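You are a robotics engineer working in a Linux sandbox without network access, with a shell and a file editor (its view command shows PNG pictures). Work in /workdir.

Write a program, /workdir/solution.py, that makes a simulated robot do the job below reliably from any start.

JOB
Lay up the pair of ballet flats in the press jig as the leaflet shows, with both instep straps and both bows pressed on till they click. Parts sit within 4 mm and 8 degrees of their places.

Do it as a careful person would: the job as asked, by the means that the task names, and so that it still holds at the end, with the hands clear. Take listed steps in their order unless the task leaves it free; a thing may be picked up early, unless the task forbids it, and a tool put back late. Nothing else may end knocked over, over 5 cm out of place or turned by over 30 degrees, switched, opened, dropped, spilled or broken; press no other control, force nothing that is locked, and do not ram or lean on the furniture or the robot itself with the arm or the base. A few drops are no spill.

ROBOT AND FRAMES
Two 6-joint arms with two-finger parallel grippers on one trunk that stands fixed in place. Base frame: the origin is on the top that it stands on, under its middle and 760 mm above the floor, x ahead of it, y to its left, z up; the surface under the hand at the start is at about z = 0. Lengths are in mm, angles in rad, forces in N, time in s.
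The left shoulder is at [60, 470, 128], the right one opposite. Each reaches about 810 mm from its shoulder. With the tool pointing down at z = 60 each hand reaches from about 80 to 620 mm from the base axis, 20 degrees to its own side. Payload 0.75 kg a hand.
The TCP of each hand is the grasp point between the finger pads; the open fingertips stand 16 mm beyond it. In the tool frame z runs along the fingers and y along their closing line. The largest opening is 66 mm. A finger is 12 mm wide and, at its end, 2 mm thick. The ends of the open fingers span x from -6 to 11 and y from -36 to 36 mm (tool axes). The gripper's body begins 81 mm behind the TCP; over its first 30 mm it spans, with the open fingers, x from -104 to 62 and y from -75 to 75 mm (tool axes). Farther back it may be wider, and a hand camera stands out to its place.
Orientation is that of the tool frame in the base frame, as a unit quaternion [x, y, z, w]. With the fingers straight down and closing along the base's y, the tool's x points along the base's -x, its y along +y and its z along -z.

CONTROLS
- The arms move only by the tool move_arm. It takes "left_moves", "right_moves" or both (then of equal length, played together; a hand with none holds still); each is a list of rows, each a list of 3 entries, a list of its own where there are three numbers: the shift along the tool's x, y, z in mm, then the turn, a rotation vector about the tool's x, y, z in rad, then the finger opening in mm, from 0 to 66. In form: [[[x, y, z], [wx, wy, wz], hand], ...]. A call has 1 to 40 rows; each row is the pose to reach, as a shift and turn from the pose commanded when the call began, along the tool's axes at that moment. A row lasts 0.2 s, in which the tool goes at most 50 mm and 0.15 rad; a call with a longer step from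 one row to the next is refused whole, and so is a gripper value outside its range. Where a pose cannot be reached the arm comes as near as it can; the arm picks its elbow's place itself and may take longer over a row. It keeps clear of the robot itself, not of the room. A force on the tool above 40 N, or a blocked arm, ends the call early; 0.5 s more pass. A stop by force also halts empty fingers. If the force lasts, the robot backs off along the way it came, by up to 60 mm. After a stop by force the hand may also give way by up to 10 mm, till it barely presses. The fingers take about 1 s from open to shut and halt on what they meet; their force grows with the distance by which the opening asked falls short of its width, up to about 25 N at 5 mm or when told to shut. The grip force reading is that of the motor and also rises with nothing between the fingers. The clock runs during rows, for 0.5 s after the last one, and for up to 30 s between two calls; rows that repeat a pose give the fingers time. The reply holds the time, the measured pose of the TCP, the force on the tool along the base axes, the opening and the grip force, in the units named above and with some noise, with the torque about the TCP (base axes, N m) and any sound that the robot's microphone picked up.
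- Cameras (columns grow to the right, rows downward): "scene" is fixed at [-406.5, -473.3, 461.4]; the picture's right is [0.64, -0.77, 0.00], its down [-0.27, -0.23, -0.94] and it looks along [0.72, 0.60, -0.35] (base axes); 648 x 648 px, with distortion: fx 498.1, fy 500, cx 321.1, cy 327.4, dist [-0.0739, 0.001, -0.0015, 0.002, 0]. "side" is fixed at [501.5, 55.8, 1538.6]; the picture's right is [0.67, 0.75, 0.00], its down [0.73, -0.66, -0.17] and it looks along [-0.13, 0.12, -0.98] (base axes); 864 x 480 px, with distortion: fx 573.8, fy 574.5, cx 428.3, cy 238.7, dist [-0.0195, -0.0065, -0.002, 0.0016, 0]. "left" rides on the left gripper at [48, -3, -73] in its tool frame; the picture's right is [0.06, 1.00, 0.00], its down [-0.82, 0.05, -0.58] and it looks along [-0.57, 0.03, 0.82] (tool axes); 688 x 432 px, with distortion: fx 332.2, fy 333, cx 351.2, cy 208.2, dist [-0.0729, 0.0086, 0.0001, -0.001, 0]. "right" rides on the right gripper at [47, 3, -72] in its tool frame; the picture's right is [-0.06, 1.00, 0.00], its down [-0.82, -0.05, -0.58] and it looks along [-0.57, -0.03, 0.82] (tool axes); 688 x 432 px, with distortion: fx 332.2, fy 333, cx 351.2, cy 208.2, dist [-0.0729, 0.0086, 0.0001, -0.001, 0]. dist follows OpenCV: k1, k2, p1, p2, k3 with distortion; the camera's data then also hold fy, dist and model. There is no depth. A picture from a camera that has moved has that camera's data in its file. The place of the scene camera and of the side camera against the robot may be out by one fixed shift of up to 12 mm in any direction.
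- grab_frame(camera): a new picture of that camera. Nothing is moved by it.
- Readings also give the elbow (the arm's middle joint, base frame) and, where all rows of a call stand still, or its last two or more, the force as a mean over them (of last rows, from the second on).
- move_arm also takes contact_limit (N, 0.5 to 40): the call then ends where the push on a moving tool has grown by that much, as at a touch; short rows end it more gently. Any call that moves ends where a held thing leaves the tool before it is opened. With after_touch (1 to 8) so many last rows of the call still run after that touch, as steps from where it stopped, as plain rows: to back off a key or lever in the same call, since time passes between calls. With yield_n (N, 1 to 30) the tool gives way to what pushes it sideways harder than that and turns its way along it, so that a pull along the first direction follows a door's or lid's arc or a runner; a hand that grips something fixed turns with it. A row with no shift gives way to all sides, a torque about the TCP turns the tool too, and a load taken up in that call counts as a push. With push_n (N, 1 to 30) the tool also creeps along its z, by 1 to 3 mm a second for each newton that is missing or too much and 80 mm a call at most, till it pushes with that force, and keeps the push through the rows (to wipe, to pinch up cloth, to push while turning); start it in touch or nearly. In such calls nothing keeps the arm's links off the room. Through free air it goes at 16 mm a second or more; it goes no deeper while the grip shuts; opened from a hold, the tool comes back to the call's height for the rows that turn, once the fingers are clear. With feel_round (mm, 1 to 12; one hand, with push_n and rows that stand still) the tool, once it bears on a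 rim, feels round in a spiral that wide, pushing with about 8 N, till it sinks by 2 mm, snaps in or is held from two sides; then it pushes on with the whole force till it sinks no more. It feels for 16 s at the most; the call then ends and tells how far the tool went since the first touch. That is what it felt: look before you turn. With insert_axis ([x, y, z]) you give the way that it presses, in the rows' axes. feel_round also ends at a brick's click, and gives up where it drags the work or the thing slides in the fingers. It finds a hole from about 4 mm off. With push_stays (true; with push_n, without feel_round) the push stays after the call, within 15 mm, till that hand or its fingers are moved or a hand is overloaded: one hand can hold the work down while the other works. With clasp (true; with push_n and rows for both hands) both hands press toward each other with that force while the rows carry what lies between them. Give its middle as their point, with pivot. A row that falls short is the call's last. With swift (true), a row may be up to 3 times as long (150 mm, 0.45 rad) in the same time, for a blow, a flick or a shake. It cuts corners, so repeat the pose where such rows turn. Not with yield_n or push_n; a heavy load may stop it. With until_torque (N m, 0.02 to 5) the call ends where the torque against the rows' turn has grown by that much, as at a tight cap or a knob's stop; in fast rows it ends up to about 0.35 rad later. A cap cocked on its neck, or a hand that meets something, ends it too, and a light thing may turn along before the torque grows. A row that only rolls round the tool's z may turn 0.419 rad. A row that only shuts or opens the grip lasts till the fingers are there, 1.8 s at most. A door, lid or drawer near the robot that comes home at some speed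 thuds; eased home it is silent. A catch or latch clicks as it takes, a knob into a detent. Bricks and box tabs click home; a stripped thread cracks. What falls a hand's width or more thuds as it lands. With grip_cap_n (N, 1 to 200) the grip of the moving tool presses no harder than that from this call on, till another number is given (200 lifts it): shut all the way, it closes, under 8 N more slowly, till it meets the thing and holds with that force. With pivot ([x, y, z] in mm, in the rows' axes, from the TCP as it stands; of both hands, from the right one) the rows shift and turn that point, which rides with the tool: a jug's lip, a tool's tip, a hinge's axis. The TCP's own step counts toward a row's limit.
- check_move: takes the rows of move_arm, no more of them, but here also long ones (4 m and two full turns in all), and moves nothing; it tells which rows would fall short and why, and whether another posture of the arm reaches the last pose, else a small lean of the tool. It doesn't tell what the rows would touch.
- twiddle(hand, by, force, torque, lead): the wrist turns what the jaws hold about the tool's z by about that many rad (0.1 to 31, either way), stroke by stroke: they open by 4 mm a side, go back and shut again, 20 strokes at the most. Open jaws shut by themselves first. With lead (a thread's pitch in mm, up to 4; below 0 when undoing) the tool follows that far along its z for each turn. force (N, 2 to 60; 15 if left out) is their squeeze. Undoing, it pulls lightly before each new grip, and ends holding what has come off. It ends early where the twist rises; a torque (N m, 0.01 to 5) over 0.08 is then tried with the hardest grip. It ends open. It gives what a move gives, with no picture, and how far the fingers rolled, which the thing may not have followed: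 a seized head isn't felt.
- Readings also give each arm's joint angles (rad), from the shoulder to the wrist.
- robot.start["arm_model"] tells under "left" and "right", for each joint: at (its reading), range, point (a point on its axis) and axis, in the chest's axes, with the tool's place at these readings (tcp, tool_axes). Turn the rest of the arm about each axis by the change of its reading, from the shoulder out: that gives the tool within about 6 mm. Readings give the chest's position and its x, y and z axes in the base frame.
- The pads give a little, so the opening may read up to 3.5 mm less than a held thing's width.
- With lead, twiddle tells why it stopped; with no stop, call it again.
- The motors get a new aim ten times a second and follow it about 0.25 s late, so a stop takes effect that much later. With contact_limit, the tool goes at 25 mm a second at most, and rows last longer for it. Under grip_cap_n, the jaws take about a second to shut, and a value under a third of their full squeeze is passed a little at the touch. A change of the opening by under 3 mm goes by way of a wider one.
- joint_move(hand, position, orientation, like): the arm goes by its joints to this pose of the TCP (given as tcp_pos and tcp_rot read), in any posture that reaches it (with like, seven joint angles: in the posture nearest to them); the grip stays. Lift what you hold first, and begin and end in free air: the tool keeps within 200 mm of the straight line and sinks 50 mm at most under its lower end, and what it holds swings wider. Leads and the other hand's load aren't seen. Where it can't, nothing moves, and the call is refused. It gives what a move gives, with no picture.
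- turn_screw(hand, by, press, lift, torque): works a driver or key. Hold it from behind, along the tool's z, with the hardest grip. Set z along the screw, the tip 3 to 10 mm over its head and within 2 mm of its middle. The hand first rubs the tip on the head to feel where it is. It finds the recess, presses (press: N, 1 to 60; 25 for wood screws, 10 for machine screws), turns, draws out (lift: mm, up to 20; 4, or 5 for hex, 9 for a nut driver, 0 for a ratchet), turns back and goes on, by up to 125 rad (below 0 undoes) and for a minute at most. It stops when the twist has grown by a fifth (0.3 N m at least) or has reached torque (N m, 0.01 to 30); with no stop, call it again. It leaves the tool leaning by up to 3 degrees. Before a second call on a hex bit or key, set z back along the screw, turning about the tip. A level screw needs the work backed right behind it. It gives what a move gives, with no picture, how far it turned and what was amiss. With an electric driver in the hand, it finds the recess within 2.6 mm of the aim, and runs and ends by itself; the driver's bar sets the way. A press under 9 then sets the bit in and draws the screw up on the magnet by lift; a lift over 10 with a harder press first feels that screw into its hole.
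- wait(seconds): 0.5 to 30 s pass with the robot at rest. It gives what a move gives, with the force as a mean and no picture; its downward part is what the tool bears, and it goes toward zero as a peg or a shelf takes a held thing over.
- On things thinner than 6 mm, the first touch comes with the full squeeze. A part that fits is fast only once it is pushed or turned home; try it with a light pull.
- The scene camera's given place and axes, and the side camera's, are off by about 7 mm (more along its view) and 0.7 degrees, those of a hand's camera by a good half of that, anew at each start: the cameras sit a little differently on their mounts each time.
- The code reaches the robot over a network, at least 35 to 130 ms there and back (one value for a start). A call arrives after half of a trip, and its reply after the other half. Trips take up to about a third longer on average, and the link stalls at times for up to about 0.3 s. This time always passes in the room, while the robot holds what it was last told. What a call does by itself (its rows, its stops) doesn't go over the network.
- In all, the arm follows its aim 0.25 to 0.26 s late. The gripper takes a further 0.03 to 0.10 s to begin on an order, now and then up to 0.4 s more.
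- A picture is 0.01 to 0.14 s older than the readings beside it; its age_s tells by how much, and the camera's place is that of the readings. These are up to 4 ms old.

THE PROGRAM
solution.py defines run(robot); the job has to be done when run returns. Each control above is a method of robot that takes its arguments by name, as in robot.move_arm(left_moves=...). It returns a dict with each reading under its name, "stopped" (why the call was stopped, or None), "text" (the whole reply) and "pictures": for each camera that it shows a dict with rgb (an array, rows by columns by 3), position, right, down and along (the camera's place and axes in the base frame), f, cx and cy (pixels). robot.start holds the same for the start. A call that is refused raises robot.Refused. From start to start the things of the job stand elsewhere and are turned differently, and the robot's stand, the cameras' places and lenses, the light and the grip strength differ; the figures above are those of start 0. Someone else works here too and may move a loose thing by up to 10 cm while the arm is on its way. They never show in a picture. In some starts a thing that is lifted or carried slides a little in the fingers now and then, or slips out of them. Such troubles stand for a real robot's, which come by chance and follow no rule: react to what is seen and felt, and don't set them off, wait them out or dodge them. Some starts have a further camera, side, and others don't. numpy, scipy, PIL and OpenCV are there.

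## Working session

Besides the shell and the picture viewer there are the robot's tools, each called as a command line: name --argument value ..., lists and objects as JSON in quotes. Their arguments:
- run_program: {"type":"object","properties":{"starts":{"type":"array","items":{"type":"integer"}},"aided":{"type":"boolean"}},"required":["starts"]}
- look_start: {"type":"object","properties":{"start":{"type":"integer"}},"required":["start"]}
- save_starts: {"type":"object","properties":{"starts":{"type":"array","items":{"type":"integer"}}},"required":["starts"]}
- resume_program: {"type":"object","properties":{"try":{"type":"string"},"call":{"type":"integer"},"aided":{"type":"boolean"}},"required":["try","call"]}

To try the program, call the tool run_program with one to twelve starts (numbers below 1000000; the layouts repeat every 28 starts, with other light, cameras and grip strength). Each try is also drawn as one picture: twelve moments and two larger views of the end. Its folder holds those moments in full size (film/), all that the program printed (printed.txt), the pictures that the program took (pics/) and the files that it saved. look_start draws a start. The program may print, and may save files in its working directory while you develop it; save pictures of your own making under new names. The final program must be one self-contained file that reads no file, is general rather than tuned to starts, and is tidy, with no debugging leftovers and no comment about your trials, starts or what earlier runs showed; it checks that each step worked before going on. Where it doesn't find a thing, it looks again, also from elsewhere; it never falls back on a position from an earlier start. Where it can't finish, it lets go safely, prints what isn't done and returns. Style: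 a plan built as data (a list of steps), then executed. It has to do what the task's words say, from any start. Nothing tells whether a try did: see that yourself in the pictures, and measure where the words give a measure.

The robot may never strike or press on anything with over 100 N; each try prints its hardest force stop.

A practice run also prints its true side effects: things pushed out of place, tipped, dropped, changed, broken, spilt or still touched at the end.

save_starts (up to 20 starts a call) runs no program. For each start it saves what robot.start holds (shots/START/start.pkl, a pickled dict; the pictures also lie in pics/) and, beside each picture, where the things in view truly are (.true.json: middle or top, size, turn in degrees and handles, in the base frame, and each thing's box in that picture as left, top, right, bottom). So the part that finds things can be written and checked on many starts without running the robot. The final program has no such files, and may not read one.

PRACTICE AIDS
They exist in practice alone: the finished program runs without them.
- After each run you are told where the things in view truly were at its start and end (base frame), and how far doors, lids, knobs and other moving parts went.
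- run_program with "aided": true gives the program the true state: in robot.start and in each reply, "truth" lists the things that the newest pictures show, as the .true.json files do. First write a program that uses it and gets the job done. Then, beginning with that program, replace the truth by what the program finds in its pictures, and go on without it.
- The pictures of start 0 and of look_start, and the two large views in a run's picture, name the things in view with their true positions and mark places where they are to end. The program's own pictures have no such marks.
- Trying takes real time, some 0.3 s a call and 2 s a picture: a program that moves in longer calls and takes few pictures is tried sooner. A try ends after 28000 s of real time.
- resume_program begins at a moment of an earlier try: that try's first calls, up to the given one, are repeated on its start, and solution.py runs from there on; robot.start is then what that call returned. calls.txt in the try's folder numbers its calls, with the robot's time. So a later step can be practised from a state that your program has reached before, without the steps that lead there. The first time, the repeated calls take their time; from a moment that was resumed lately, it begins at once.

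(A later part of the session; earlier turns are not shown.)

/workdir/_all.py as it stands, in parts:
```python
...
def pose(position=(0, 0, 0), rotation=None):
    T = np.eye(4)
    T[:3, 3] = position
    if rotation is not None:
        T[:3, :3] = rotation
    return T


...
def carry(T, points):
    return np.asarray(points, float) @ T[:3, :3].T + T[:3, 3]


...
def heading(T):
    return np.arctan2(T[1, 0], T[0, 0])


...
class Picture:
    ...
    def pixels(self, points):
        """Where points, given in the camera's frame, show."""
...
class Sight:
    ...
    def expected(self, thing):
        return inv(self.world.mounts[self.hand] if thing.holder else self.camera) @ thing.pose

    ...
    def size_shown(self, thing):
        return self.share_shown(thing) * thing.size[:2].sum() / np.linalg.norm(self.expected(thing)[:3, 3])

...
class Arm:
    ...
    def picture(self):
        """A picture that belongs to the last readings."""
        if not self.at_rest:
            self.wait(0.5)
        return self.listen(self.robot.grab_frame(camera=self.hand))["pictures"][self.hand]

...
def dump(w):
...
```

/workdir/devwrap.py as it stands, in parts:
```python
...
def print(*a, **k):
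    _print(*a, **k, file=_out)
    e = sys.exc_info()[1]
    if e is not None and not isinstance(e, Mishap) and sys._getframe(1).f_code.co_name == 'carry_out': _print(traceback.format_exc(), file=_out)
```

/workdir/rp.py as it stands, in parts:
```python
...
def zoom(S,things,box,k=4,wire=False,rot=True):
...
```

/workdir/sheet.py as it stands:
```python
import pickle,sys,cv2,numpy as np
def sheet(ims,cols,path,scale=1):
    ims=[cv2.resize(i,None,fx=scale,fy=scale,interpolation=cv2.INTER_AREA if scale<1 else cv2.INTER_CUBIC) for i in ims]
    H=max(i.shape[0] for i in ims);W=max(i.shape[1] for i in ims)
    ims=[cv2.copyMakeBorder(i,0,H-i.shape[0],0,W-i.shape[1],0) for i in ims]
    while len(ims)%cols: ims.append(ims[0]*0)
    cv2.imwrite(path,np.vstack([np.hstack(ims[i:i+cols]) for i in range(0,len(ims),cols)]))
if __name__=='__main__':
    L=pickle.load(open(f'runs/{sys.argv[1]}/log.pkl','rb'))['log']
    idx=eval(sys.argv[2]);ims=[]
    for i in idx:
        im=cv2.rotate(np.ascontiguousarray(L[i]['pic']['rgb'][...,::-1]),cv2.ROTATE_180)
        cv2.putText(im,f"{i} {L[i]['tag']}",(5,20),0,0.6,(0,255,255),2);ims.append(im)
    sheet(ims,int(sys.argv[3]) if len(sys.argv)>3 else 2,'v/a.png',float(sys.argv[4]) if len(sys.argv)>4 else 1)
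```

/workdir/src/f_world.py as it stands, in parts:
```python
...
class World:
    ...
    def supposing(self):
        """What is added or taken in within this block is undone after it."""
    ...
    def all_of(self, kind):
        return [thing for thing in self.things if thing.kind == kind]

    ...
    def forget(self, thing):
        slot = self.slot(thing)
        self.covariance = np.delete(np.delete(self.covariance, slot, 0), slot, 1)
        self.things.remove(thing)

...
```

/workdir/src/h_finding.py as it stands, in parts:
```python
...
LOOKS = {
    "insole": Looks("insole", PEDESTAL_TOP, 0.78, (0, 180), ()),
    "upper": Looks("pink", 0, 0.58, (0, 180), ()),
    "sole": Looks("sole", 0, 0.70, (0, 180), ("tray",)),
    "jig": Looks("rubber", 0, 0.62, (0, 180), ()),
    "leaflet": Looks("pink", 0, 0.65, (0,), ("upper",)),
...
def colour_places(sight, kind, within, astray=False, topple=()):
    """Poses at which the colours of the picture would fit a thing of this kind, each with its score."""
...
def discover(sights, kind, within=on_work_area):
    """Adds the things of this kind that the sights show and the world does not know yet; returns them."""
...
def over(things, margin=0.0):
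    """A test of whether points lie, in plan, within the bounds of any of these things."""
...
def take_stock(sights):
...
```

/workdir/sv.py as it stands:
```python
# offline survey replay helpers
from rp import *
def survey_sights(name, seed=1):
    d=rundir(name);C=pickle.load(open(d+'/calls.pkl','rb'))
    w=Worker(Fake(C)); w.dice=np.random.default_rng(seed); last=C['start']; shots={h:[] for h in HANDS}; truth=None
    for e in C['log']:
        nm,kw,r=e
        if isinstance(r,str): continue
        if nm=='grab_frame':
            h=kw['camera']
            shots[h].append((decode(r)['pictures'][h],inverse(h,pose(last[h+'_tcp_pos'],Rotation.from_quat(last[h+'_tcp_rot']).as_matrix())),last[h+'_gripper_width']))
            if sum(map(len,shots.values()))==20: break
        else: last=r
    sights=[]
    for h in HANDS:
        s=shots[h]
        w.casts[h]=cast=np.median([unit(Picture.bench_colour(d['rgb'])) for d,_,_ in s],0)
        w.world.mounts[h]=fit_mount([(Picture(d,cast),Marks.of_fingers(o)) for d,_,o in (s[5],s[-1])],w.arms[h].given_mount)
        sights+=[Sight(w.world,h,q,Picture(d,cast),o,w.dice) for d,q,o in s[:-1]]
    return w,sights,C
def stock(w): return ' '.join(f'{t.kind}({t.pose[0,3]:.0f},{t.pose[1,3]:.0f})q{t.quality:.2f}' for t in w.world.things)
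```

```bash
cd /workdir && cat src/e_picture.py src/b_colours.py | cut -c1-200; ls runs | tail -12; grep -h STOCK runs/028_start103/log.txt runs/028_start105/log.txt
```

```text
# ---------------------------------------------------------------- pictures and their edges

# The outline of the finger on the tool's +y side as its camera sees it, with the gripper shut, and what it hides.
FINGER_OUTLINE = np.array([(-25.9, 6.65, -50), (-2.04, -0.13, 15.23), (7.99, 0.17, 16.18), (16.46, 22.22, -29)])
FINGER_COVER = (np.vstack([(-29.6, 7.7, -60), FINGER_OUTLINE[1:], (-26, 60, -50)]),
                np.array([(24.7, 5, -45.3), (24.7, 120, -45.3), (-26, 120, -56), (-26, 6, -56)]))


def finger_points(points, opening):
    points = points + [0, opening / 2, 0]
    return points, points * [1, -1, 1]


def given_pose(data):
    axes = Rotation.from_matrix(np.array([data["right"], data["down"], data["along"]]).T)
    return pose(data["position"], axes.as_matrix())


class Picture:
    """A hand camera's picture, balanced so that the bench is a plain grey."""

    def __init__(self, data, cast=None):
        self.matrix = np.array([[data["f"], 0, data["cx"]], [0, data.get("fy", data["f"]), data["cy"]], [0, 0, 1]])
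        self.dist = np.array(data.get("dist", np.zeros(5)), float)
        self.focal = data["f"]
        self.size = np.array(data["rgb"].shape[1::-1])
        self.bench = self.bench_colour(data["rgb"])
        cast = self.bench if cast is None else cast
        self.rgb = np.asarray(data["rgb"], np.float32) * np.float32(cast.mean() / cast)
        self.clear = np.ones(self.rgb.shape[:2], np.uint8)

    @staticmethod
    def bench_colour(rgb):
        pixels = rgb[:rgb.shape[0] * 2 // 3:4, ::4].reshape(-1, 3).astype(float)
        plain = (np.abs(tint(pixels)) < 0.22).all(1) & (pixels.min(1) > 70) & (pixels.max(1) < 250)
        return np.median(pixels[plain], 0) if plain.sum() > 50 else np.full(3, 150.0)

    def hide_fingers(self, mount, opening):
        for corners in FINGER_COVER:
            border = np.linspace(corners, np.roll(corners, -1, 0), 12, axis=1).reshape(-1, 3)
            for points in finger_points(border, opening):
                cv2.fillPoly(self.clear, [self.pixels(carry(inv(mount), points)).round().astype(np.int32)], 0)
        self.clear = cv2.erode(self.clear, np.ones((7, 7)), borderValue=0)

    def pixels(self, points):
        """Where points, given in the camera's frame, show."""
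        depth = np.maximum(points[..., 2], 1e-3)
        x, y = np.clip(points[..., 0] / depth, -1.6, 1.6), np.clip(points[..., 1] / depth, -1.6, 1.6)
        k1, k2, p1, p2, k3 = self.dist.tolist()
        (fx, _, cx), (_, fy, cy), _ = self.matrix.tolist()
        r2 = x * x + y * y
        radial = 1 + r2 * (k1 + r2 * (k2 + r2 * k3)) + 2 * (p1 * y + p2 * x)
        return np.stack([(x * radial + p2 * r2) * fx + cx, (y * radial + p1 * r2) * fy + cy], -1)

    def rays(self, pixels):
        xy = cv2.undistortPoints(np.asarray(pixels, float).reshape(-1, 1, 2), self.matrix, self.dist)[:, 0]
        return np.c_[xy, np.ones(len(xy))]

    def sample(self, layer, points, method=cv2.INTER_NEAREST):
        """The values of a layer of the picture at these points; 0 outside of it."""
        shape = points.shape[:-1]
        if not points.size:
            return np.zeros(shape + layer.shape[2:], layer.dtype)
        uv = self.pixels(points).astype(np.float32).reshape(shape[0], -1, 2)
        return cv2.remap(layer, uv, None, method).reshape(shape + layer.shape[2:])

    def shows(self, points):
        return self.sample(self.clear, points) > 0

    def colours(self, points):
        return self.sample(self.rgb, points, cv2.INTER_LINEAR)

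    def layer(self, material):
        """From 0 to 1: how much each pixel looks like the material."""
        number, rgb = MATERIAL_NUMBER[material], cv2.blur(self.rgb, (2, 2))
        levels = np.linspace(-1.5, 1.5, 301)
        table = np.float32(likeness(np.stack(np.meshgrid(levels, levels), -1), number, 0.45))
        alike = cv2.remap(table, (tint(rgb) + 1.5) * 100, None, cv2.INTER_NEAREST)
        brightness, slack = MATERIALS[material][3:]
        off = (np.log((rgb[..., 0] + rgb[..., 1] + rgb[..., 2] + 24) / float(self.bench.sum() + 24)) - brightness) / slack
        return np.minimum(1.6 * alike * np.exp(-0.125 * (off * off) ** 2), 1) * self.clear


def tint(rgb):
    """Red and blue against green, as logarithms: nearly the same in light and shade."""
    return np.log((rgb[..., ::2] + 8) / (rgb[..., 1:2] + 8))


def likeness(tints, materials, slack=1.0):
    """From 0 to 1: how well tints fit the materials with these numbers."""
    centre, spread = MATERIAL_TABLE[materials, :2], slack * MATERIAL_TABLE[materials, 2:3]
    hue = unit(centre)
    off = tints - centre
    along = (off * hue).sum(-1, keepdims=True)
    looser = spread + 0.3 * slack * np.linalg.norm(centre, axis=-1, keepdims=True)
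    return np.exp(-0.5 * ((((off - along * hue) / spread) ** 2).sum(-1) + ((along / looser) ** 2)[..., 0]))


def cast_rays(pieces, rays):
    """The depth and the material that each ray meets first among meshes, each given with its points in view."""
    depth, material = np.full(len(rays), np.inf), np.full(len(rays), MATERIAL_NUMBER["bench"])
    for mesh, points in pieces:
        xy = points[:, :2] / np.maximum(points[:, 2:], 1e-3)
        near = np.flatnonzero(((rays[:, :2] >= xy.min(0)) & (rays[:, :2] <= xy.max(0))).all(1))
        if not len(near):
            continue
        a, b, c = points[mesh.faces].transpose(1, 0, 2)
        sides = np.stack([np.cross(a, b), np.cross(b, c), np.cross(c, a)])
        volume = (sides[0] * c).sum(1)
        shares = np.float32(rays[near]) @ np.float32(sides * np.sign(volume)[:, None]).transpose(0, 2, 1)
        ray, face = np.nonzero(shares.min(0) > 0)
        reach = np.abs(volume[face]) / shares[:, ray, face].sum(0)
        order = np.argsort(-reach)
        order = order[reach[order] < depth[near[ray[order]]]]
        depth[near[ray[order]]] = reach[order]
        material[near[ray[order]]] = np.where(volume[face[order]] < 0, MATERIAL_NUMBER[mesh.material], MATERIAL_NUMBER[mesh.back])
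    return depth, material


def pieces_of(meshes, T):
    return [(mesh, carry(T, mesh.points)) for mesh in meshes]


class Marks:
    """Points on a thing's outlines, in its own frame, with the materials inside and outside of each."""

    def __init__(self, points, tangents, inner, outer):
        self.points, self.tangents, self.inner, self.outer = points, tangents, inner, outer

    @classmethod
    def in_sight(cls, picture, meshes, T, others, most=260):
        """The marks of meshes at the pose T in the camera's frame that neither they nor the other pieces hide."""
        own, rows = pieces_of(meshes, T), []
        for mesh, points in (piece for piece in own if piece[0].marks):
            a, b, c = points[mesh.faces].transpose(1, 0, 2)
            facing = ((np.cross(a, b) * c).sum(1) < 0)[mesh.edge_faces]
            outline = (facing[:, 0] != facing[:, 1]) | (mesh.edge_faces[:, 0] == mesh.edge_faces[:, 1])
            edges = outline & (points[mesh.edges][..., 2] > 10).all(1)
            rows.append(points[np.c_[mesh.edges, mesh.edge_third][edges]])
        start, end, third = np.vstack(rows).transpose(1, 0, 2)
        lengths = np.linalg.norm(end / end[:, 2:] - start / start[:, 2:], axis=1) * picture.focal
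        total = np.r_[0, np.cumsum(np.minimum(lengths, 600))]
        stations = np.arange(1.0, total[-1], np.clip(total[-1] / most, 2.5, 8))
        k = np.searchsorted(total, stations, side="right") - 1
        points = start[k] + ((stations - total[k]) / np.diff(total)[k])[:, None] * (end - start)[k]
        shown = picture.shows(points)
        points, k = points[shown], k[shown]
        tangents = unit(end - start)[k]
        tangents *= np.where((np.cross(points, tangents) * third[k]).sum(1) > 0, -1, 1)[:, None]
        rays, normals = rays_and_normals(points, tangents)
        depth, material = cast_rays(own + others, np.vstack([rays + normals * k / picture.focal for k in (-0.05, -1.5, 1.5)]))
        depth, material = depth.reshape(3, -1), material.reshape(3, -1)
        keep = (depth[0] > points[:, 2] - 2.0) & (material[1] != material[2])
        keep &= np.isin(material[1], [MATERIAL_NUMBER[mesh.material] for mesh in meshes])
        keep &= (material[2] != MATERIAL_NUMBER["lining"]) | (material[1] != MATERIAL_NUMBER["pink"])
        return cls(carry(inv(T), points[keep]), tangents[keep] @ T[:3, :3], material[1, keep], material[2, keep])

    @classmethod
    def of_fingers(cls, opening):
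        shares = (np.linspace(0.1, 0.97, 30), np.linspace(0.15, 0.85, 8), np.linspace(0.03, 0.75, 24))
        sides = np.diff(FINGER_OUTLINE, axis=0)
        points = np.vstack([corner + share[:, None] * side for corner, side, share in zip(FINGER_OUTLINE, sides, shares)])
        tangents = np.repeat(unit(sides), [len(share) for share in shares], axis=0)
        count = 2 * len(points)
        return cls(np.vstack(finger_points(points, opening)), np.vstack([-tangents, tangents * [1, -1, 1]]),
                   np.full(count, MATERIAL_NUMBER["finger"]), np.full(count, MATERIAL_NUMBER["bench"]))

    def slopes(self, picture, T):
        """By how many pixels each mark moves outwards for a step of the thing in its own frame."""
        points = carry(T, self.points)
        _, normals = rays_and_normals(points, self.tangents @ T[:3, :3].T)
        pull = np.c_[normals[:, :2], -(normals * points).sum(1) / points[:, 2]] * picture.focal / points[:, 2:] @ T[:3, :3]
        return np.c_[pull, np.cross(self.points, pull)]

    def strengths(self, picture, T, reach):
        """How much each pixel across the marks looks like their edge, and where exactly such an edge would lie."""
        rays, normals = rays_and_normals(carry(T, self.points), self.tangents @ T[:3, :3].T)
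        along = np.c_[-normals[:, 1], normals[:, 0], normals[:, 2]] / picture.focal
        line = rays[:, None] + normals[:, None] * np.arange(-reach - 3, reach + 4)[None, :, None] / picture.focal
        profile = sum(picture.colours(line + along[:, None] * k) for k in (-1.2, 0, 1.2)) / 3
        slope = (profile[:, 2:] - profile[:, :-2]) / 2
        size, tints = np.linalg.norm(slope, axis=2), tint(profile)
        own, distinct = likeness(tints, self.inner[:, None]), 1 - likeness(MATERIAL_TABLE[self.outer, :2], self.inner)[:, None]
        fit = (0.15 + own[:, 1:-5]) * (0.5 + likeness(tints[:, 5:-1], self.outer[:, None])) / 1.72
        fit *= 1 - 0.85 * distinct ** 2 * own[:, 6:]
        brighter = (MATERIAL_TABLE[self.outer, 3] - MATERIAL_TABLE[self.inner, 3])[:, None]
        fit *= np.where((np.abs(brighter) > 0.33) & (slope[:, 2:-2].sum(2) * brighter < 0), 0.15 + 0.7 * distinct ** 4, 1.0)
        low, middle, high = size[:, 1:-3], size[:, 2:-2], size[:, 3:-1]
        fit *= (middle >= low) & (middle > high) & (middle > 2.5) & picture.shows(line[:, 3:-3])
        offsets = np.arange(-reach, reach + 1) + 0.5 * (low - high) / np.minimum(low - 2 * middle + high, -1e-6)
        return np.minimum(fit * middle / (middle + 12) / 0.35, 1.5), offsets

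    def edges(self, picture, T, reach):
        """For each mark how many pixels outwards its likeliest edge lies, and a weight from 0 to 1."""
        strength, offsets = self.strengths(picture, T, reach)
        best = (strength * np.exp(-0.5 * (np.arange(-reach, reach + 1) / (0.8 * reach)) ** 2)).argmax(1)
        index = np.arange(len(best))
        weight = np.minimum(strength[index, best], 1)
        return np.where(weight > 0, offsets[index, best], 0), weight


def rays_and_normals(points, tangents):
    return points / points[:, 2:], np.c_[unit(np.cross(points, tangents)[:, :2]), np.zeros(len(points))]


def settle_on_edges(slopes, offsets, weights, prior, before, softness):
    """The step that lays marks on their edges, given the step already taken from a prior; and the marks' weights."""
    step = np.zeros(6)
    for _ in range(4):
        robust = weights / (1 + ((offsets - slopes @ step) / softness) ** 2) ** 2
        step = np.linalg.solve(slopes.T @ (slopes * robust[:, None]) + prior, slopes.T @ (robust * offsets) - prior @ before)
        softness = max(0.8 * softness, 1.0)
    return step, robust


def fit_mount(views, mount):
    """Where the camera truly sits in the tool's frame, from pictures of the fingers at several openings."""
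    prior, found = np.diag(np.repeat([5.0, 0.012], 3) ** -2.0), []
    for shift in itertools.product((-9, -4.5, 0, 4.5, 9), repeat=3):
        T = inv(mount) @ pose(shift)
        for reach, trust in ((24, 20), (12, 4), (6, 0.2), (3, 0.2), (3, 0.2)):
            parts = [(marks.slopes(picture, T), *marks.edges(picture, T, reach)) for picture, marks in views]
            slopes, offsets, weights = (np.concatenate(part) for part in zip(*parts))
            step, robust = settle_on_edges(slopes, offsets, weights, trust * prior, pose_step(mount @ T), reach)
            T = T @ step_pose(step)
        found.append((robust.mean(), inv(T)))
    return max(found, key=lambda entry: entry[0])[1]


class Fit:
    """A thing's pose in a picture, found by its edges near an expected pose that has the given covariance."""

    def __init__(self, picture, meshes, expected, covariance, others, dice):
        self.pose, self.quality, self.count = expected, 0.0, 0
        prior = np.linalg.inv(covariance)
        marks = Marks.in_sight(picture, meshes, expected, others)
        if len(marks.points) < 12:
            return
        slopes = marks.slopes(picture, expected)
        doubt = np.sqrt(np.percentile(((slopes @ covariance) * slopes).sum(1), 90))
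        if doubt > 1.0:
            self.pose = expected @ step_pose(self.search(picture, marks, slopes, covariance, doubt, dice))
        for reach, anew in ((4, doubt > 1.0), (3, doubt > 4.0), (2, False)):
            if anew:
                marks = Marks.in_sight(picture, meshes, self.pose, others)
                if len(marks.points) < 12:
                    return
            slopes, (offsets, weights) = marks.slopes(picture, self.pose), marks.edges(picture, self.pose, reach)
            step, robust = settle_on_edges(slopes, offsets, weights, prior, pose_step(inv(expected) @ self.pose), 0.6 * reach)
            self.pose = self.pose @ step_pose(step)
        left = offsets - slopes @ step
        self.marks, self.count = marks, len(left)
        slack = np.hypot(0.85, 0.18 * picture.focal / carry(self.pose, marks.points)[:, 2])
        self.quality = np.mean(np.minimum(weights / 0.4, 1) * np.exp(-0.5 * (left / slack) ** 2))
        self.information = slopes.T @ (slopes * robust[:, None])
        self.pull = slopes.T @ (robust * left)

    def search(self, picture, marks, slopes, covariance, doubt, dice):
        """The best of many steps, drawn ever closer round the best ones so far."""
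        reach = int(min(3 * doubt + 3, 60))
        strength = np.float32(marks.strengths(picture, self.pose, reach)[0])
        every = max(len(slopes) // 120, 1)
        strength, scaled = strength[::every], slopes[::every] @ np.linalg.cholesky(covariance)
        rows, best, blur = np.arange(len(scaled)), np.zeros((1, 6)), max(doubt / 3, 1.0)
        for turn in range(4 + int(np.log2(blur) * 2)):
            layer = gaussian_filter1d(maximum_filter1d(strength, 2 * int(blur / 2) + 1, axis=1), blur, axis=1, mode="constant")
            layer /= np.percentile(layer.max(1), 75) + 1e-6
            shape = np.linalg.inv(np.eye(6) + (turn > 0) * scaled.T @ scaled / len(scaled) / blur ** 2 / 2)
            tries = best[dice.integers(len(best), size=900)] + dice.normal(size=(900, 6)) @ np.linalg.cholesky(shape).T
            tries[:len(best)] = best
            place = np.clip(np.rint(tries @ scaled.T).astype(int) + reach, 0, 2 * reach)
            score = layer[rows, place].mean(1) - 0.004 * (tries ** 2).sum(1)
            best, blur = tries[np.argsort(-score)[:max(40 >> turn, 6)]], max(0.65 * blur, 0.8)
        return np.linalg.cholesky(covariance) @ best[0]


# ---------------------------------------------------------------- materials

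# Red and blue against green with their spread, and the brightness against the bench with its spread; all logarithms.
MATERIALS = {
    "bench": (0.00, 0.00, 0.10, 0.00, 0.40),
    "plate": (-0.01, 0.05, 0.10, -0.20, 0.30),
    "rubber": (-0.06, 0.08, 0.10, -0.60, 0.20),
    "finger": (0.02, 0.04, 0.12, -1.60, 0.40),
    "paper": (0.03, 0.01, 0.10, 0.15, 0.30),
    "print": (0.02, 0.02, 0.14, -0.30, 0.30),
    "heel": (0.38, -0.27, 0.11, -0.90, 0.35),
    "sole": (0.20, -0.31, 0.09, -0.20, 0.40),
    "pocket": (0.21, -0.32, 0.11, -0.55, 0.40),
    "wood": (0.22, -0.30, 0.09, -0.30, 0.40),
    "steel": (-0.03, 0.05, 0.13, -0.50, 0.25),
    "cushion": (-0.45, -0.22, 0.12, -0.25, 0.40),
    "insole": (0.075, -0.10, 0.07, 0.12, 0.30),
    "window": (0.22, -0.29, 0.16, -0.50, 0.40),
    "gel": (-0.73, 0.41, 0.18, -0.30, 0.40),
    "pink": (0.74, 0.20, 0.16, -0.55, 0.55),
    "lining": (0.21, -0.12, 0.16, -0.80, 0.40),
    "piping": (0.16, 0.03, 0.14, 0.15, 0.30),
    "gold": (0.26, -0.80, 0.22, -0.65, 0.60),
    "ribbon": (0.02, 0.01, 0.08, 0.15, 0.15),
}
MATERIAL_NUMBER = {name: number for number, name in enumerate(MATERIALS)}
MATERIAL_TABLE = np.array(list(MATERIALS.values()))
027_start96
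027_start97
028_start100
028_start101
028_start102
028_start103
028_start104
028_start105
028_start106
028_start94
028_start98
028_start99
STOCK insole(301,452)q0.97 insole(285,-252)q0.98 upper(123,-34)q0.78 upper(296,294)q0.87 sole(133,196)q0.90 sole(307,-116)q0.85 jig(314,98)q0.75 tray(309,488)q0.00 tray(290,-290)q0.00 leaflet(445,49)q0.83 heel(215,-429)q0.89 heel(547,455)q0.98 strap(245,621)q0.96 strap(66,-260)q0.89 bow(522,-268)q0.74 bow(466,545)q0.71 cushion(298,532)q0.96 cushion(303,-332)q0.94 gel(236,537)q0.97 gel(365,-333)q0.95 shank(371,528)q0.00
STOCK insole(292,454)q0.98 sole(292,342)q0.82 sole(150,-224)q0.88 insole(319,-257)q0.98 upper(311,-68)q0.82 upper(108,180)q0.73 jig(321,104)q0.80 tray(299,490)q0.00 tray(327,-294)q0.00 leaflet(459,105)q0.83 heel(393,-161)q0.94 heel(503,397)q0.97 strap(309,-423)q0.93 strap(267,234)q0.88 bow(540,-269)q0.78 cushion(345,-334)q0.94 cushion(288,534)q0.96 gel(225,536)q0.91 gel(406,-329)q0.91 shank(362,531)q0.94 shank(272,-341)q0.97
```

```bash
cd /workdir && cat > t34.py <<'E'
from sv import *
name=sys.argv[1]
w,sights,C=survey_sights(name)
_bv=best_variant
def best_variant(s,kind,T,doubt,sides=(1,-1),topple=()):
    t=_bv(s,kind,T,doubt,sides,topple)
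    if kind==sys.argv[2]: print('  try',T[:3,3].round(),'%.0f'%np.degrees(heading(T)),'->',t.pose[:3,3].round(1),'%.0f'%np.degrees(heading(t.pose)),'q%.2f'%t.quality,[sights.index(x) for x in s],[(round(f.quality,2),f.count) for f in []])
    return t
import rp; rp.best_variant=best_variant
take_stock(sights)
print(stock(w))
kind=sys.argv[2]
for i,s in enumerate(sights):
    pl=colour_places(s,kind,over(w.world.all_of('tray')) if LOOKS[kind].height else on_work_area)
    if pl: print(i,[(round(float(a),2),T[:2,3].round().tolist(),round(np.degrees(heading(T)))) for a,T in pl])
pickle.dump(dict(n=0),open('/tmp/x.pkl','wb'))
ims=[]
for t in w.world.all_of('tray') if LOOKS[kind].height else []:
    for s in sorted(sights,key=lambda s:-s.size_shown(t))[:3]:
        p=s.picture.pixels(carry(s.expected(t),t.points)); W,H=s.picture.size
        c=(np.array([W-1,H-1])-p.mean(0)); x0=int(np.clip(c[0]-130,0,W-260)); y0=int(np.clip(c[1]-100,0,H-200))
        im=zoom(s,[x for x in w.world.things if x.kind==kind],(x0,y0,x0+260,y0+200),2); cv2.putText(im,str(sights.index(s)),(5,20),0,.7,(0,255,255),2); ims.append(im)
if ims: cv2.imwrite('v/a.png',np.vstack([np.hstack(ims[:3]),np.hstack(ims[3:6])]))
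E
time python3 t34.py 028_start103 shank
```

```text
  try [374. 531.  15.] -1 -> [369.1 530.3  15. ] -3 q0.89 [1, 5, 6] []
  try [ 234. -330.   15.] 180 -> [ 231.3 -330.    14.9] 180 q0.92 [11, 9, 10] []
  try [ 378. -322.   15.] -120 -> [ 376.5 -321.7   15. ] -119 q0.44 [4, 12, 9] []
  try [ 389. -335.   15.] 79 -> [ 385.2 -335.    15. ] 81 q0.27 [14, 12, 9] []
insole(299,455)q0.97 upper(295,296)q0.77 insole(286,-250)q0.98 upper(123,-32)q0.77 sole(132,198)q0.90 sole(307,-113)q0.85 jig(314,100)q0.75 tray(307,491)q0.00 tray(290,-287)q0.00 leaflet(445,51)q0.83 heel(217,-427)q0.88 heel(543,457)q0.99 strap(242,623)q0.95 strap(67,-259)q0.89 bow(523,-265)q0.73 bow(467,549)q0.68 cushion(304,-330)q0.93 cushion(296,535)q0.95 gel(234,539)q0.98 gel(366,-330)q0.95 shank(369,531)q0.89 shank(231,-330)q0.93
4 [(0.39, [385.0, -303.0], 75)]
9 [(0.37, [326.0, -362.0], 6)]
10 [(0.37, [299.0, -359.0], 168)]
12 [(0.38, [387.0, -294.0], 94)]
14 [(0.43, [380.0, -335.0], 104)]
15 [(0.37, [386.0, -349.0], 76)]
real	0m24.724s
user	0m39.803s
sys	0m0.168s
```

View /workdir/v/a.png

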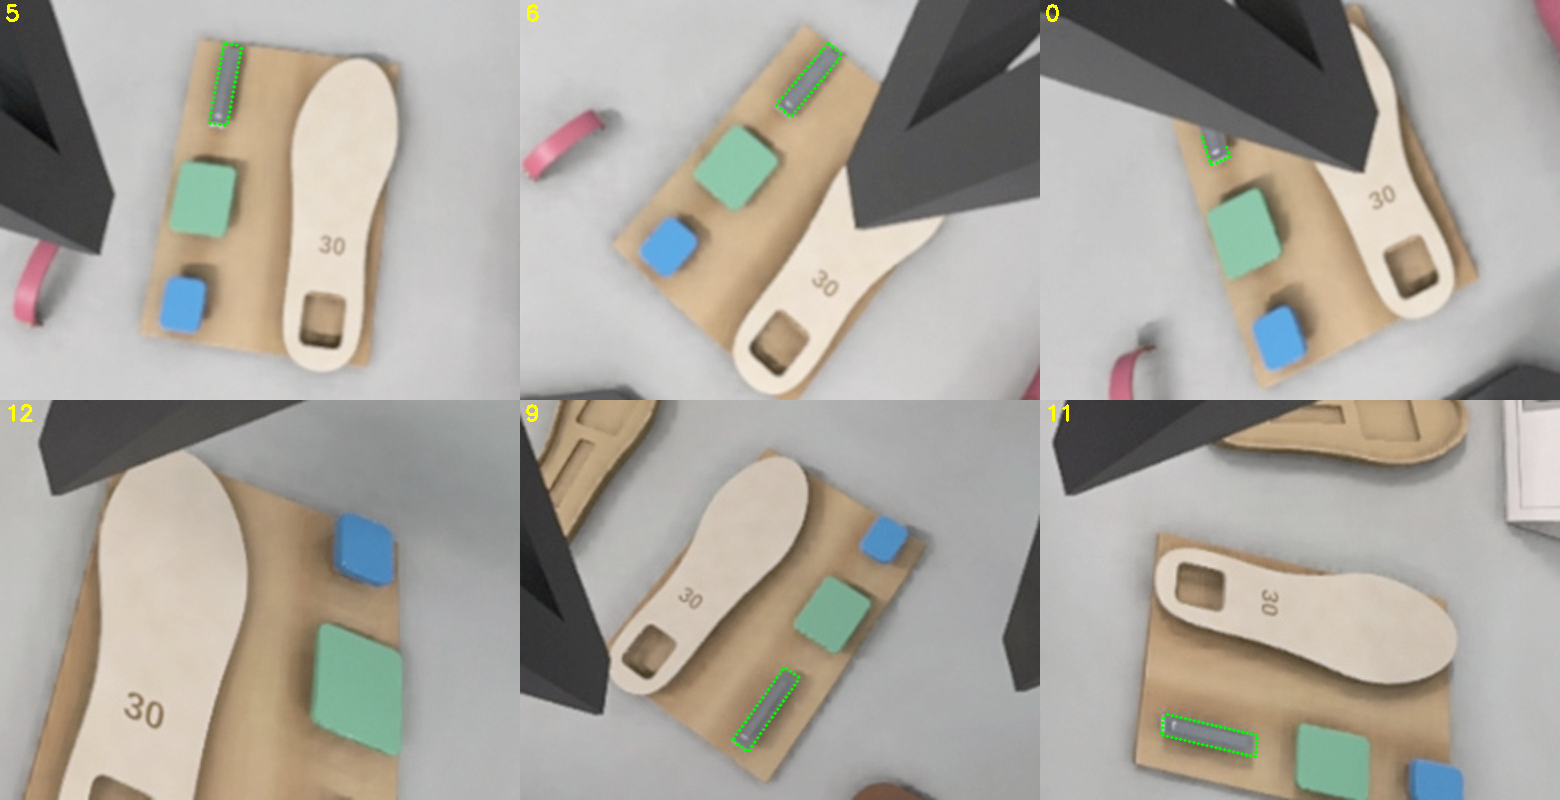

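```bash
cd /workdir && cat > t35.py <<'E'
from sv import *
name=sys.argv[1];kind=sys.argv[2]
w,sights,C=survey_sights(name)
take_stock(sights)
_bv=best_variant
def best_variant(s,k,T,doubt,sides=(1,-1),topple=()):
    t=_bv(s,k,T,doubt,sides,topple)
    print('  try',T[:3,3].round(),'%.0f'%np.degrees(heading(T)),'->',t.pose[:3,3].round(1),'%.0f'%np.degrees(heading(t.pose)),'q%.2f'%t.quality,[sights.index(x) for x in s])
    return t
import rp; rp.best_variant=best_variant
for seed in range(6):
    for t in w.world.all_of(kind): w.world.forget(t)
    with w.world.supposing():
        new=discover(sights,kind,over(w.world.all_of('tray')) if LOOKS[kind].height else on_work_area)
        print(seed,[(t.pose[:2,3].round().tolist(),round(float(t.quality),2)) for t in new])
E
time python3 t35.py 028_start103 shank; python3 t35.py 028_start105 bow
```

```text
  try [ 232. -329.   15.] -0 -> [ 231.4 -329.8   14.9] -0 q0.91 [11, 9, 10]
  try [373. 531.  15.] -1 -> [370.5 531.1  15. ] -3 q0.84 [1, 5, 6]
  try [ 381. -334.   15.] -74 -> [ 380.1 -334.7   15. ] -83 q0.28 [14, 12, 9]
  try [ 382. -313.   15.] -108 -> [ 381.6 -312.7   15. ] -108 q0.00 [4, 12, 9]
0 [([231.0, -330.0], 0.91), ([371.0, 531.0], 0.0)]
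  try [ 231. -329.   15.] -0 -> [ 231.3 -329.9   14.9] -0 q0.92 [11, 9, 10]
  try [374. 532.  15.] -5 -> [369.2 531.1  15. ] -3 q0.86 [1, 5, 6]
  try [ 385. -326.   15.] -100 -> [ 384.8 -326.4   15. ] -100 q0.00 [4, 12, 9]
  try [ 380. -335.   15.] 103 -> [ 380.1 -334.7   15. ] 97 q0.35 [14, 12, 9]
1 [([231.0, -330.0], 0.92), ([369.0, 531.0], 0.9)]
  try [373. 532.  15.] -4 -> [368.4 530.6  15. ] -3 q0.93 [1, 5, 6]
  try [ 232. -329.   15.] -1 -> [ 230.9 -330.1   15. ] -0 q0.95 [10, 9, 14]
  try [ 382. -337.   15.] -81 -> [ 380.9 -335.1   15. ] -84 q0.32 [14, 12, 9]
  try [ 377. -322.   15.] -121 -> [ 377.  -321.6   15. ] -121 q0.00 [4, 12, 9]
2 [([368.0, 530.0], 0.94), ([231.0, -330.0], 0.95)]
  try [373. 531.  15.] 0 -> [368.5 528.8  15. ] -3 q0.94 [1, 5, 6]
  try [ 233. -330.   15.] 179 -> [ 231.2 -330.1   14.9] 180 q0.93 [11, 9, 10]
  try [ 383. -310.   15.] -103 -> [ 383.5 -310.5   15. ] -103 q0.00 [4, 12, 9]
  try [ 311. -358.   15.] -8 -> [ 314.5 -362.2   15. ] -1 q0.19 [10, 12, 9]
3 [([368.0, 530.0], 0.83), ([231.0, -330.0], 0.92)]
  try [ 232. -328.   15.] -0 -> [ 231.3 -329.8   14.9] -0 q0.92 [11, 9, 10]
  try [374. 531.  15.] -6 -> [370.4 530.   15. ] -3 q0.89 [1, 5, 6]
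  try [ 382. -335.   15.] -76 -> [ 380.3 -335.    15. ] -84 q0.33 [14, 12, 9]
  try [ 385. -326.   15.] -98 -> [ 385.1 -326.3   15. ] -98 q0.00 [4, 12, 9]
4 [([231.0, -330.0], 0.91), ([369.0, 530.0], 0.88)]
  try [ 233. -328.   15.] -1 -> [ 231.  -330.2   14.9] -0 q0.90 [11, 9, 10]
  try [373. 531.  15.] -3 -> [369.1 530.6  15. ] -3 q0.84 [1, 5, 6]
  try [ 384. -333.   15.] -82 -> [ 380.9 -334.9   15. ] -85 q0.33 [14, 12, 9]
  try [ 388. -317.   15.] -94 -> [ 388.4 -317.2   15. ] -94 q0.00 [4, 12, 9]
5 [([231.0, -330.0], 0.0), ([368.0, 530.0], 0.86)]
  try [ 539. -266.    0.] -43 -> [ 540.2 -268.1   -0. ] -11 q0.81 [13, 9, 4]
0 [([541.0, -268.0], 0.77)]
  try [ 539. -267.    0.] -42 -> [ 540.5 -268.8   -0. ] -10 q0.79 [13, 9, 4]
1 [([541.0, -268.0], 0.81)]
  try [ 539. -268.    0.] -39 -> [ 540.8 -268.1   -0. ] -10 q0.81 [13, 9, 4]
2 [([541.0, -268.0], 0.79)]
  try [ 539. -267.    0.] -42 -> [ 540.4 -268.1   -0. ] -11 q0.80 [13, 9, 4]
3 [([541.0, -268.0], 0.8)]
  try [ 540. -267.    0.] -44 -> [ 540.4 -268.1   -0. ] -11 q0.79 [13, 9, 4]
4 [([541.0, -268.0], 0.79)]
  try [ 540. -267.    0.] -44 -> [ 540.5 -268.6   -0. ] -10 q0.80 [13, 9, 4]
5 [([541.0, -268.0], 0.78)]
real	0m28.605s
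user	0m45.233s
sys	0m0.200s
```

```bash
cd /workdir && cat raw.py ov.py; python3 raw.py "[('028_start105',n,None) for n in (1,2,3,4,5,6,7,8,9)]" 3 600; grep -n "STEP shank" -A60 runs/028_start105/log.txt | grep -v "^.*c[0-9]* [lr] \|approach off\|open " | cut -c1-330 | head -70
```

```text
# raw.py run "[(pic,(x0,y0,x1,y1)),...]" cols k
import sys,pickle,glob,cv2,numpy as np
from sheet import sheet
def pics(run):
    C=pickle.load(open(sorted(glob.glob('runs/'+run+'*'))[-1]+'/calls.pkl','rb'));out={};n=0
    for e in C['log']:
        if e and e[0]=='grab_frame' and not isinstance(e[2],str): n+=1;out[n]=list(e[2]['pictures'].values())[0]['rgb']
    return out
if __name__=='__main__':
    ims=[];cache={}
    for run,n,b in eval(sys.argv[1]):
        if run not in cache: cache[run]=pics(run)
        im=cv2.imdecode(cache[run][n],1)[::-1,::-1]
        if b: im=im[b[1]:b[3],b[0]:b[2]]
        k=float(sys.argv[3])/im.shape[1]
        im=cv2.resize(((im/255.)**.65*255).astype(np.uint8),None,fx=k,fy=k,interpolation=cv2.INTER_CUBIC);cv2.putText(im,f'{run[-2:]}:{n}',(5,20),0,.6,(0,255,255),2);ims.append(im)
    H=max(i.shape[0] for i in ims);ims=[np.pad(i,((0,H-i.shape[0]),(0,0),(0,0))) for i in ims]
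    sheet(ims,int(sys.argv[2]),'v/a.png',1)
import sys,cv2,glob
from sheet import sheet
run=glob.glob('runs/'+sys.argv[1]+'*')[-1];idx=eval(sys.argv[2]);cols=int(sys.argv[3]) if len(sys.argv)>3 else 2;sc=float(sys.argv[4]) if len(sys.argv)>4 else 1
crop=eval(sys.argv[5]) if len(sys.argv)>5 else None
ims=[cv2.imread(f'{run}/o{i:03d}.jpg') for i in idx];ims=[i for i in ims if i is not None]
if crop: ims=[i[crop[1]:crop[3],crop[0]:crop[2]] for i in ims]
sheet(ims,cols,'v/a.png',sc)
142:STEP shank 1 call 292 real 556 cpu 52
143-     hold left cost 0.0 [0.0, 0.0, -1.5, 1.0, 0.0, 11.4, 12.0] lean 0
144-   pic63 c296 pick<pick tray:0.82/172/3/3 insole:0.93/212/8/8 cushion:0.88/82/0/0 gel:0.97/46/1/1 shank:0.99/95/5/5
146-   pic64 c300 pick<pick tray:0.85/171/4/4 insole:0.84/188/5/5 cushion:0.94/107/2/2 gel:0.96/57/0/0 shank:0.90/144/8/8
151-   DROP shank way [300. 183.  92.]
152-lay left shank: dropped on purpose
153-   LOST shank [297. 183. 108.]
156-     strays 1 shank+1 top() [302.8  77.5  17. ] yaw -178 lean 2 q0.87; shank+1 top(50, 0) [334.2  86.4  13.6] yaw 9 lean 11 q0.84; shank+1 top(0, 50) [326.3  94.7  29.4] yaw -86 lean 13 q0.77; shank+1 top() [313.3 115.4  13.7] yaw 175 lean 5 q0.52;
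157-   pic65 c316 search<search sole:0.88/144/1/1 jig:0.86/110/2/2 sole:0.89/90/0/0 upper:0.82/62/1/1 strap:0.92/66/0/0
158-   pic66 c319 look_closely<looks_round sole:0.93/159/1/1 jig:0.79/132/2/2 sole:0.92/108/1/1 upper:0.85/153/0/0 strap:0.94/45/1/1
159-   pic67 c322 look_closely<looks_round jig:0.92/104/1/1 sole:0.85/130/1/1 upper:0.81/255/1/1 sole:0.92/98/1/1 insole:0.79/90/1/1
160-     strays 3 shank+1 top(50, 0) [296.8  77.8  14.2] yaw 1 lean 6 q0.86; shank+1 top(50, 0) [296.   83.6  19.3] yaw 0 lean 26 q0.77; shank+1 top(50, 0) [322.9  87.8  19.9] yaw 2 lean 19 q0.73; shank+1 top() [301.1  80.2  22. ] yaw -178 lean 39 q0.71;
161-   pic68 c325 look_closely<looks_round jig:0.86/128/3/3 sole:0.90/124/2/2 sole:0.85/137/2/2 upper:0.83/100/1/1
162-   SEARCH shank 4 views cpu 3: shank+1 top() [294.4  76.2  11.6] yaw 4 lean 55 q0.67 TRUE [345.0, 228.0, 2.0] -88.0 tilt 0
163-   RELAY shank+1 top() [294.4  76.2  11.6] yaw 4 lean 55 q0.67
164-     hold left cost 56.4 [0.0, 0.0, 11.2, 1.0, 1.6, 54.0, 12.0] lean 9
165-   pic69 c328 pick<pick jig:0.86/104/2/2 upper:0.78/284/0/0 sole:0.96/121/0/0 sole:0.94/95/1/1 insole:0.82/72/1/1 shank:0.85/32/1/1
167-   pic70 c332 pick<pick sole:0.92/163/0/0 upper:0.77/316/1/1 jig:0.87/111/2/2 shank:0.86/51/1/8
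173-lay left shank: the fingers shut to 0 mm on the shank
175-   RELAY shank+1 top() [292.   75.    9.5] yaw 2 lean 55 q0.67
176-     hold left cost 57.4 [0.0, 0.0, 10.6, 1.0, 1.6, 54.0, 12.0] lean 6
177-   pic71 c344 pick<pick jig:0.86/115/1/1 sole:0.91/120/10/10 upper:0.78/286/1/1 sole:0.95/83/2/2 insole:0.90/75/1/1 shank:0.89/35/0/0
179-   pic72 c348 pick<pick sole:0.91/169/7/7 upper:0.76/334/2/2 jig:0.92/97/7/7 shank:0.89/43/1/3
186-lay left shank: the fingers shut to 0 mm on the shank
188-   RELAY shank+1 top() [288.5  73.9   8.1] yaw 2 lean 55 q0.67
189-     hold left cost 52.6 [0.0, 0.0, 8.9, 1.0, 1.6, 54.0, 12.0] lean 6
190-   pic73 c361 pick<pick jig:0.88/110/1/1 sole:0.91/122/8/8 upper:0.78/282/1/1 sole:0.95/95/1/1 bow:0.85/19/0/0 shank:0.93/22/0/0
192-   pic74 c365 pick<pick sole:0.91/169/7/7 upper:0.78/330/2/2 jig:0.93/95/4/4 shank:0.81/61/0/0
197-lay left shank: the fingers shut to 0 mm on the shank
199-   LOST shank [288.  74.   8.]
200-     strays 1 shank+1 top(50, 0) [317.2   7.5  21.3] yaw 0 lean 15 q0.81; shank+1 top(0, 50) [291.8  19.1  33.8] yaw -153 lean 2 q0.69; shank+1 top(0, 50) [314.2 121.8  34.4] yaw 171 lean 4 q0.67; shank+1 top(50, 0) [315.9  82.4  12.6] yaw 11 lean 20 q0.66;
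201-   pic75 c374 search<search jig:0.72/111/2/2 sole:0.89/138/1/1 sole:0.97/130/1/1 upper:0.78/186/0/0 tray:0.87/72/1/1
202-   pic76 c377 look_closely<looks_round sole:0.96/122/3/3 upper:0.83/346/6/6 jig:0.84/81/9/9 sole:0.96/105/1/1
```

View /workdir/v/a.png

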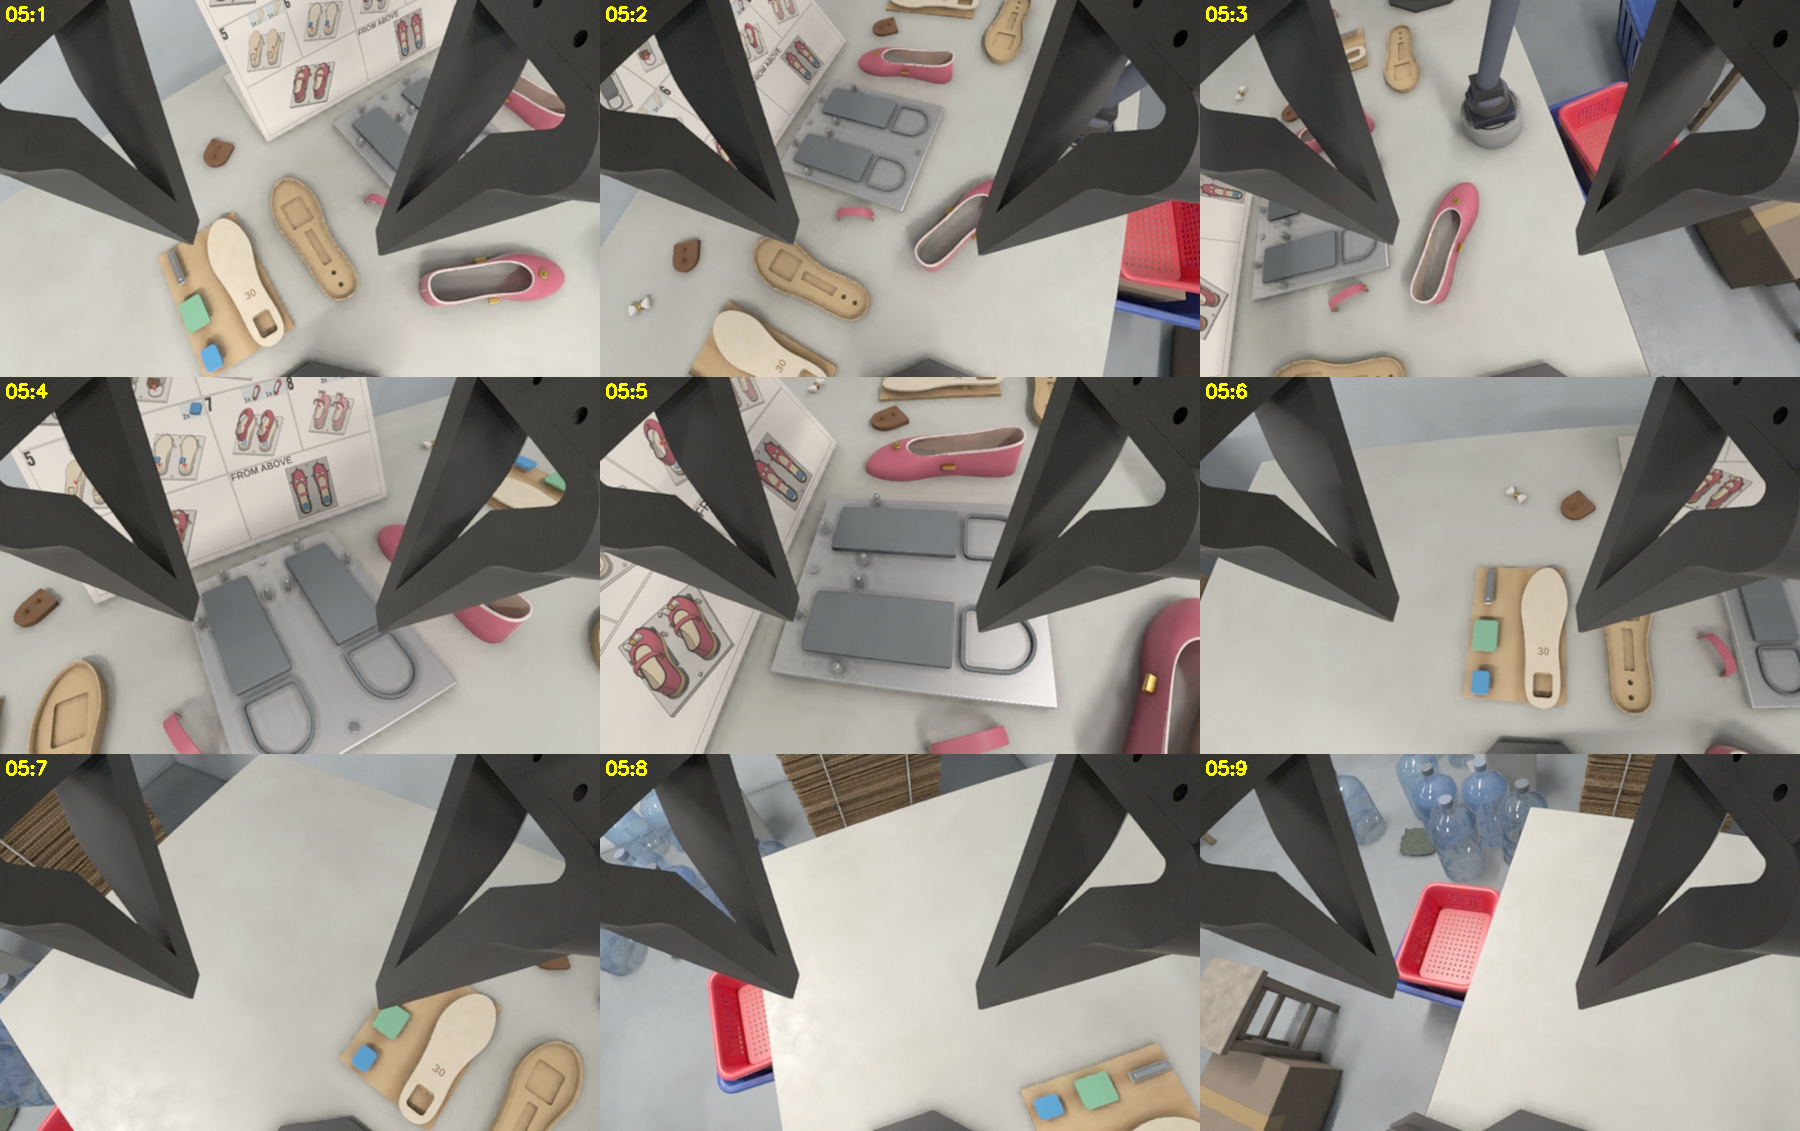

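```bash
cd /workdir && ls -la runs/02[0-8]*/calls.pkl | wc -l; grep -H "SEARCH" runs/02[1-8]*/log.txt | sed 's/runs\///; s/\/log.txt: *SEARCH//' | awk '{print}' | cut -c1-175 | grep -c .; grep -H "SEARCH shank" runs/0*/log.txt | sed 's/runs\///; s/\/log.txt: *SEARCH//' | cut -c1-175
```

```text
68
248
023_start64 shank 4 views cpu 1: shank+1 top0 [ 234.8 -339.2   15.3] yaw 175 lean 0 q0.96 TRUE [235.0, -340.0, 17.0] -5.0 tilt 0
023_start65 shank 4 views cpu 1: shank+1 top0 [375.3 562.3  14.8] yaw -178 lean 0 q0.96 TRUE [371.0, 562.0, 17.0] 2.0 tilt 0
025_start84 shank 4 views cpu 1: shank+1 top() [132.2 -60.7  -1.2] yaw -174 lean 13 q0.89 TRUE [134.0, -61.0, 2.0] 5.0 tilt 0
025_start87 shank 11 views cpu 8: shank+1 top() [ 230.9 -234.2   15.2] yaw 178 lean 0 q0.91 TRUE [233.0, -229.0, 17.0] -2.0 tilt 0
025_start91 shank 5 views cpu 2: shank+1 top() [294.7 -29.5  15.3] yaw 180 lean 2 q0.82 TRUE [300.0, -52.0, 23.0] 0.0 tilt 0
027_start95 shank 4 views cpu 4: shank+1 top() [385.  520.7  15.3] yaw -176 lean 0 q0.96 TRUE [377.0, 528.0, 17.0] 4.0 tilt 0
027_start97 shank 4 views cpu 3: shank+1 top() [386.2 368.9   0.5] yaw 175 lean 0 q0.96 TRUE [383.0, 374.0, 2.0] -4.0 tilt 0
028_start100 shank 4 views cpu 3: shank+1 top() [327.7 469.3  15.3] yaw -9 lean 0 q0.94 TRUE [335.0, 471.0, 17.0] -9.0 tilt 0
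028_start102 shank 4 views cpu 2: shank+1 top() [ 298.5 -288.2   18.7] yaw -174 lean 2 q0.99 TRUE [301.0, -283.0, 20.0] 7.0 tilt 0
028_start103 shank 4 views cpu 4: shank+1 top() [248.7  68.8  16.8] yaw 179 lean 3 q0.65 TRUE [240.0, -330.0, 17.0] 0.0 tilt 0
028_start103 shank 4 views cpu 3: shank+1 top() [302.4  66.8  13.6] yaw -0 lean 1 q0.96 TRUE [240.0, -330.0, 17.0] 0.0 tilt 0
028_start103 shank 4 views cpu 3: shank+1 top() [273.8  -6.1   7.8] yaw 179 lean 69 q0.72 TRUE [240.0, -330.0, 17.0] 0.0 tilt 0
028_start103 shank 4 views cpu 4: shank+1 top() [283.1  75.7  19.4] yaw -0 lean 82 q0.76 TRUE [240.0, -330.0, 17.0] 0.0 tilt 0
028_start103 shank 4 views cpu 4: shank+1 top() [282.7  -3.4  -0.5] yaw 180 lean 58 q0.82 TRUE [240.0, -330.0, 17.0] 0.0 tilt 0
028_start103 shank 4 views cpu 4: shank+1 top() [320.9  84.3  10.4] yaw -166 lean 52 q0.68 TRUE [240.0, -330.0, 17.0] 0.0 tilt 0
028_start103 shank 4 views cpu 4: shank+1 top() [313.5  -5.    5.1] yaw -0 lean 61 q0.83 TRUE [240.0, -330.0, 17.0] 0.0 tilt 0
028_start104 shank 4 views cpu 3: shank+1 top() [359.2 546.2  14.3] yaw 13 lean 2 q0.96 TRUE [365.0, 550.0, 17.0] 12.0 tilt 0
028_start104 shank 4 views cpu 4: shank+1 top() [ 244.9 -308.1   15.4] yaw 172 lean 0 q0.94 TRUE [243.0, -303.0, 17.0] -8.0 tilt 0
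028_start105 shank 4 views cpu 3: shank+1 top() [294.4  76.2  11.6] yaw 4 lean 55 q0.67 TRUE [345.0, 228.0, 2.0] -88.0 tilt 0
028_start105 shank 4 views cpu 4: shank+1 top() [295.6   0.7  -3.1] yaw -180 lean 40 q0.72 TRUE [345.0, 228.0, 2.0] -88.0 tilt 0
028_start105 shank 4 views cpu 5: shank+1 top() [307.7   0.1   5.1] yaw 0 lean 59 q0.89 TRUE [345.0, 228.0, 2.0] -88.0 tilt 0
028_start105 shank 4 views cpu 4: shank+1 top() [293.8  -1.1   3.8] yaw 0 lean 58 q0.86 TRUE [345.0, 228.0, 2.0] -88.0 tilt 0
028_start98 shank 4 views cpu 5: shank+1 top() [293.5  51.8  24. ] yaw 179 lean 7 q0.87 TRUE [300.0, 51.0, 23.0] -1.0 tilt 0
```

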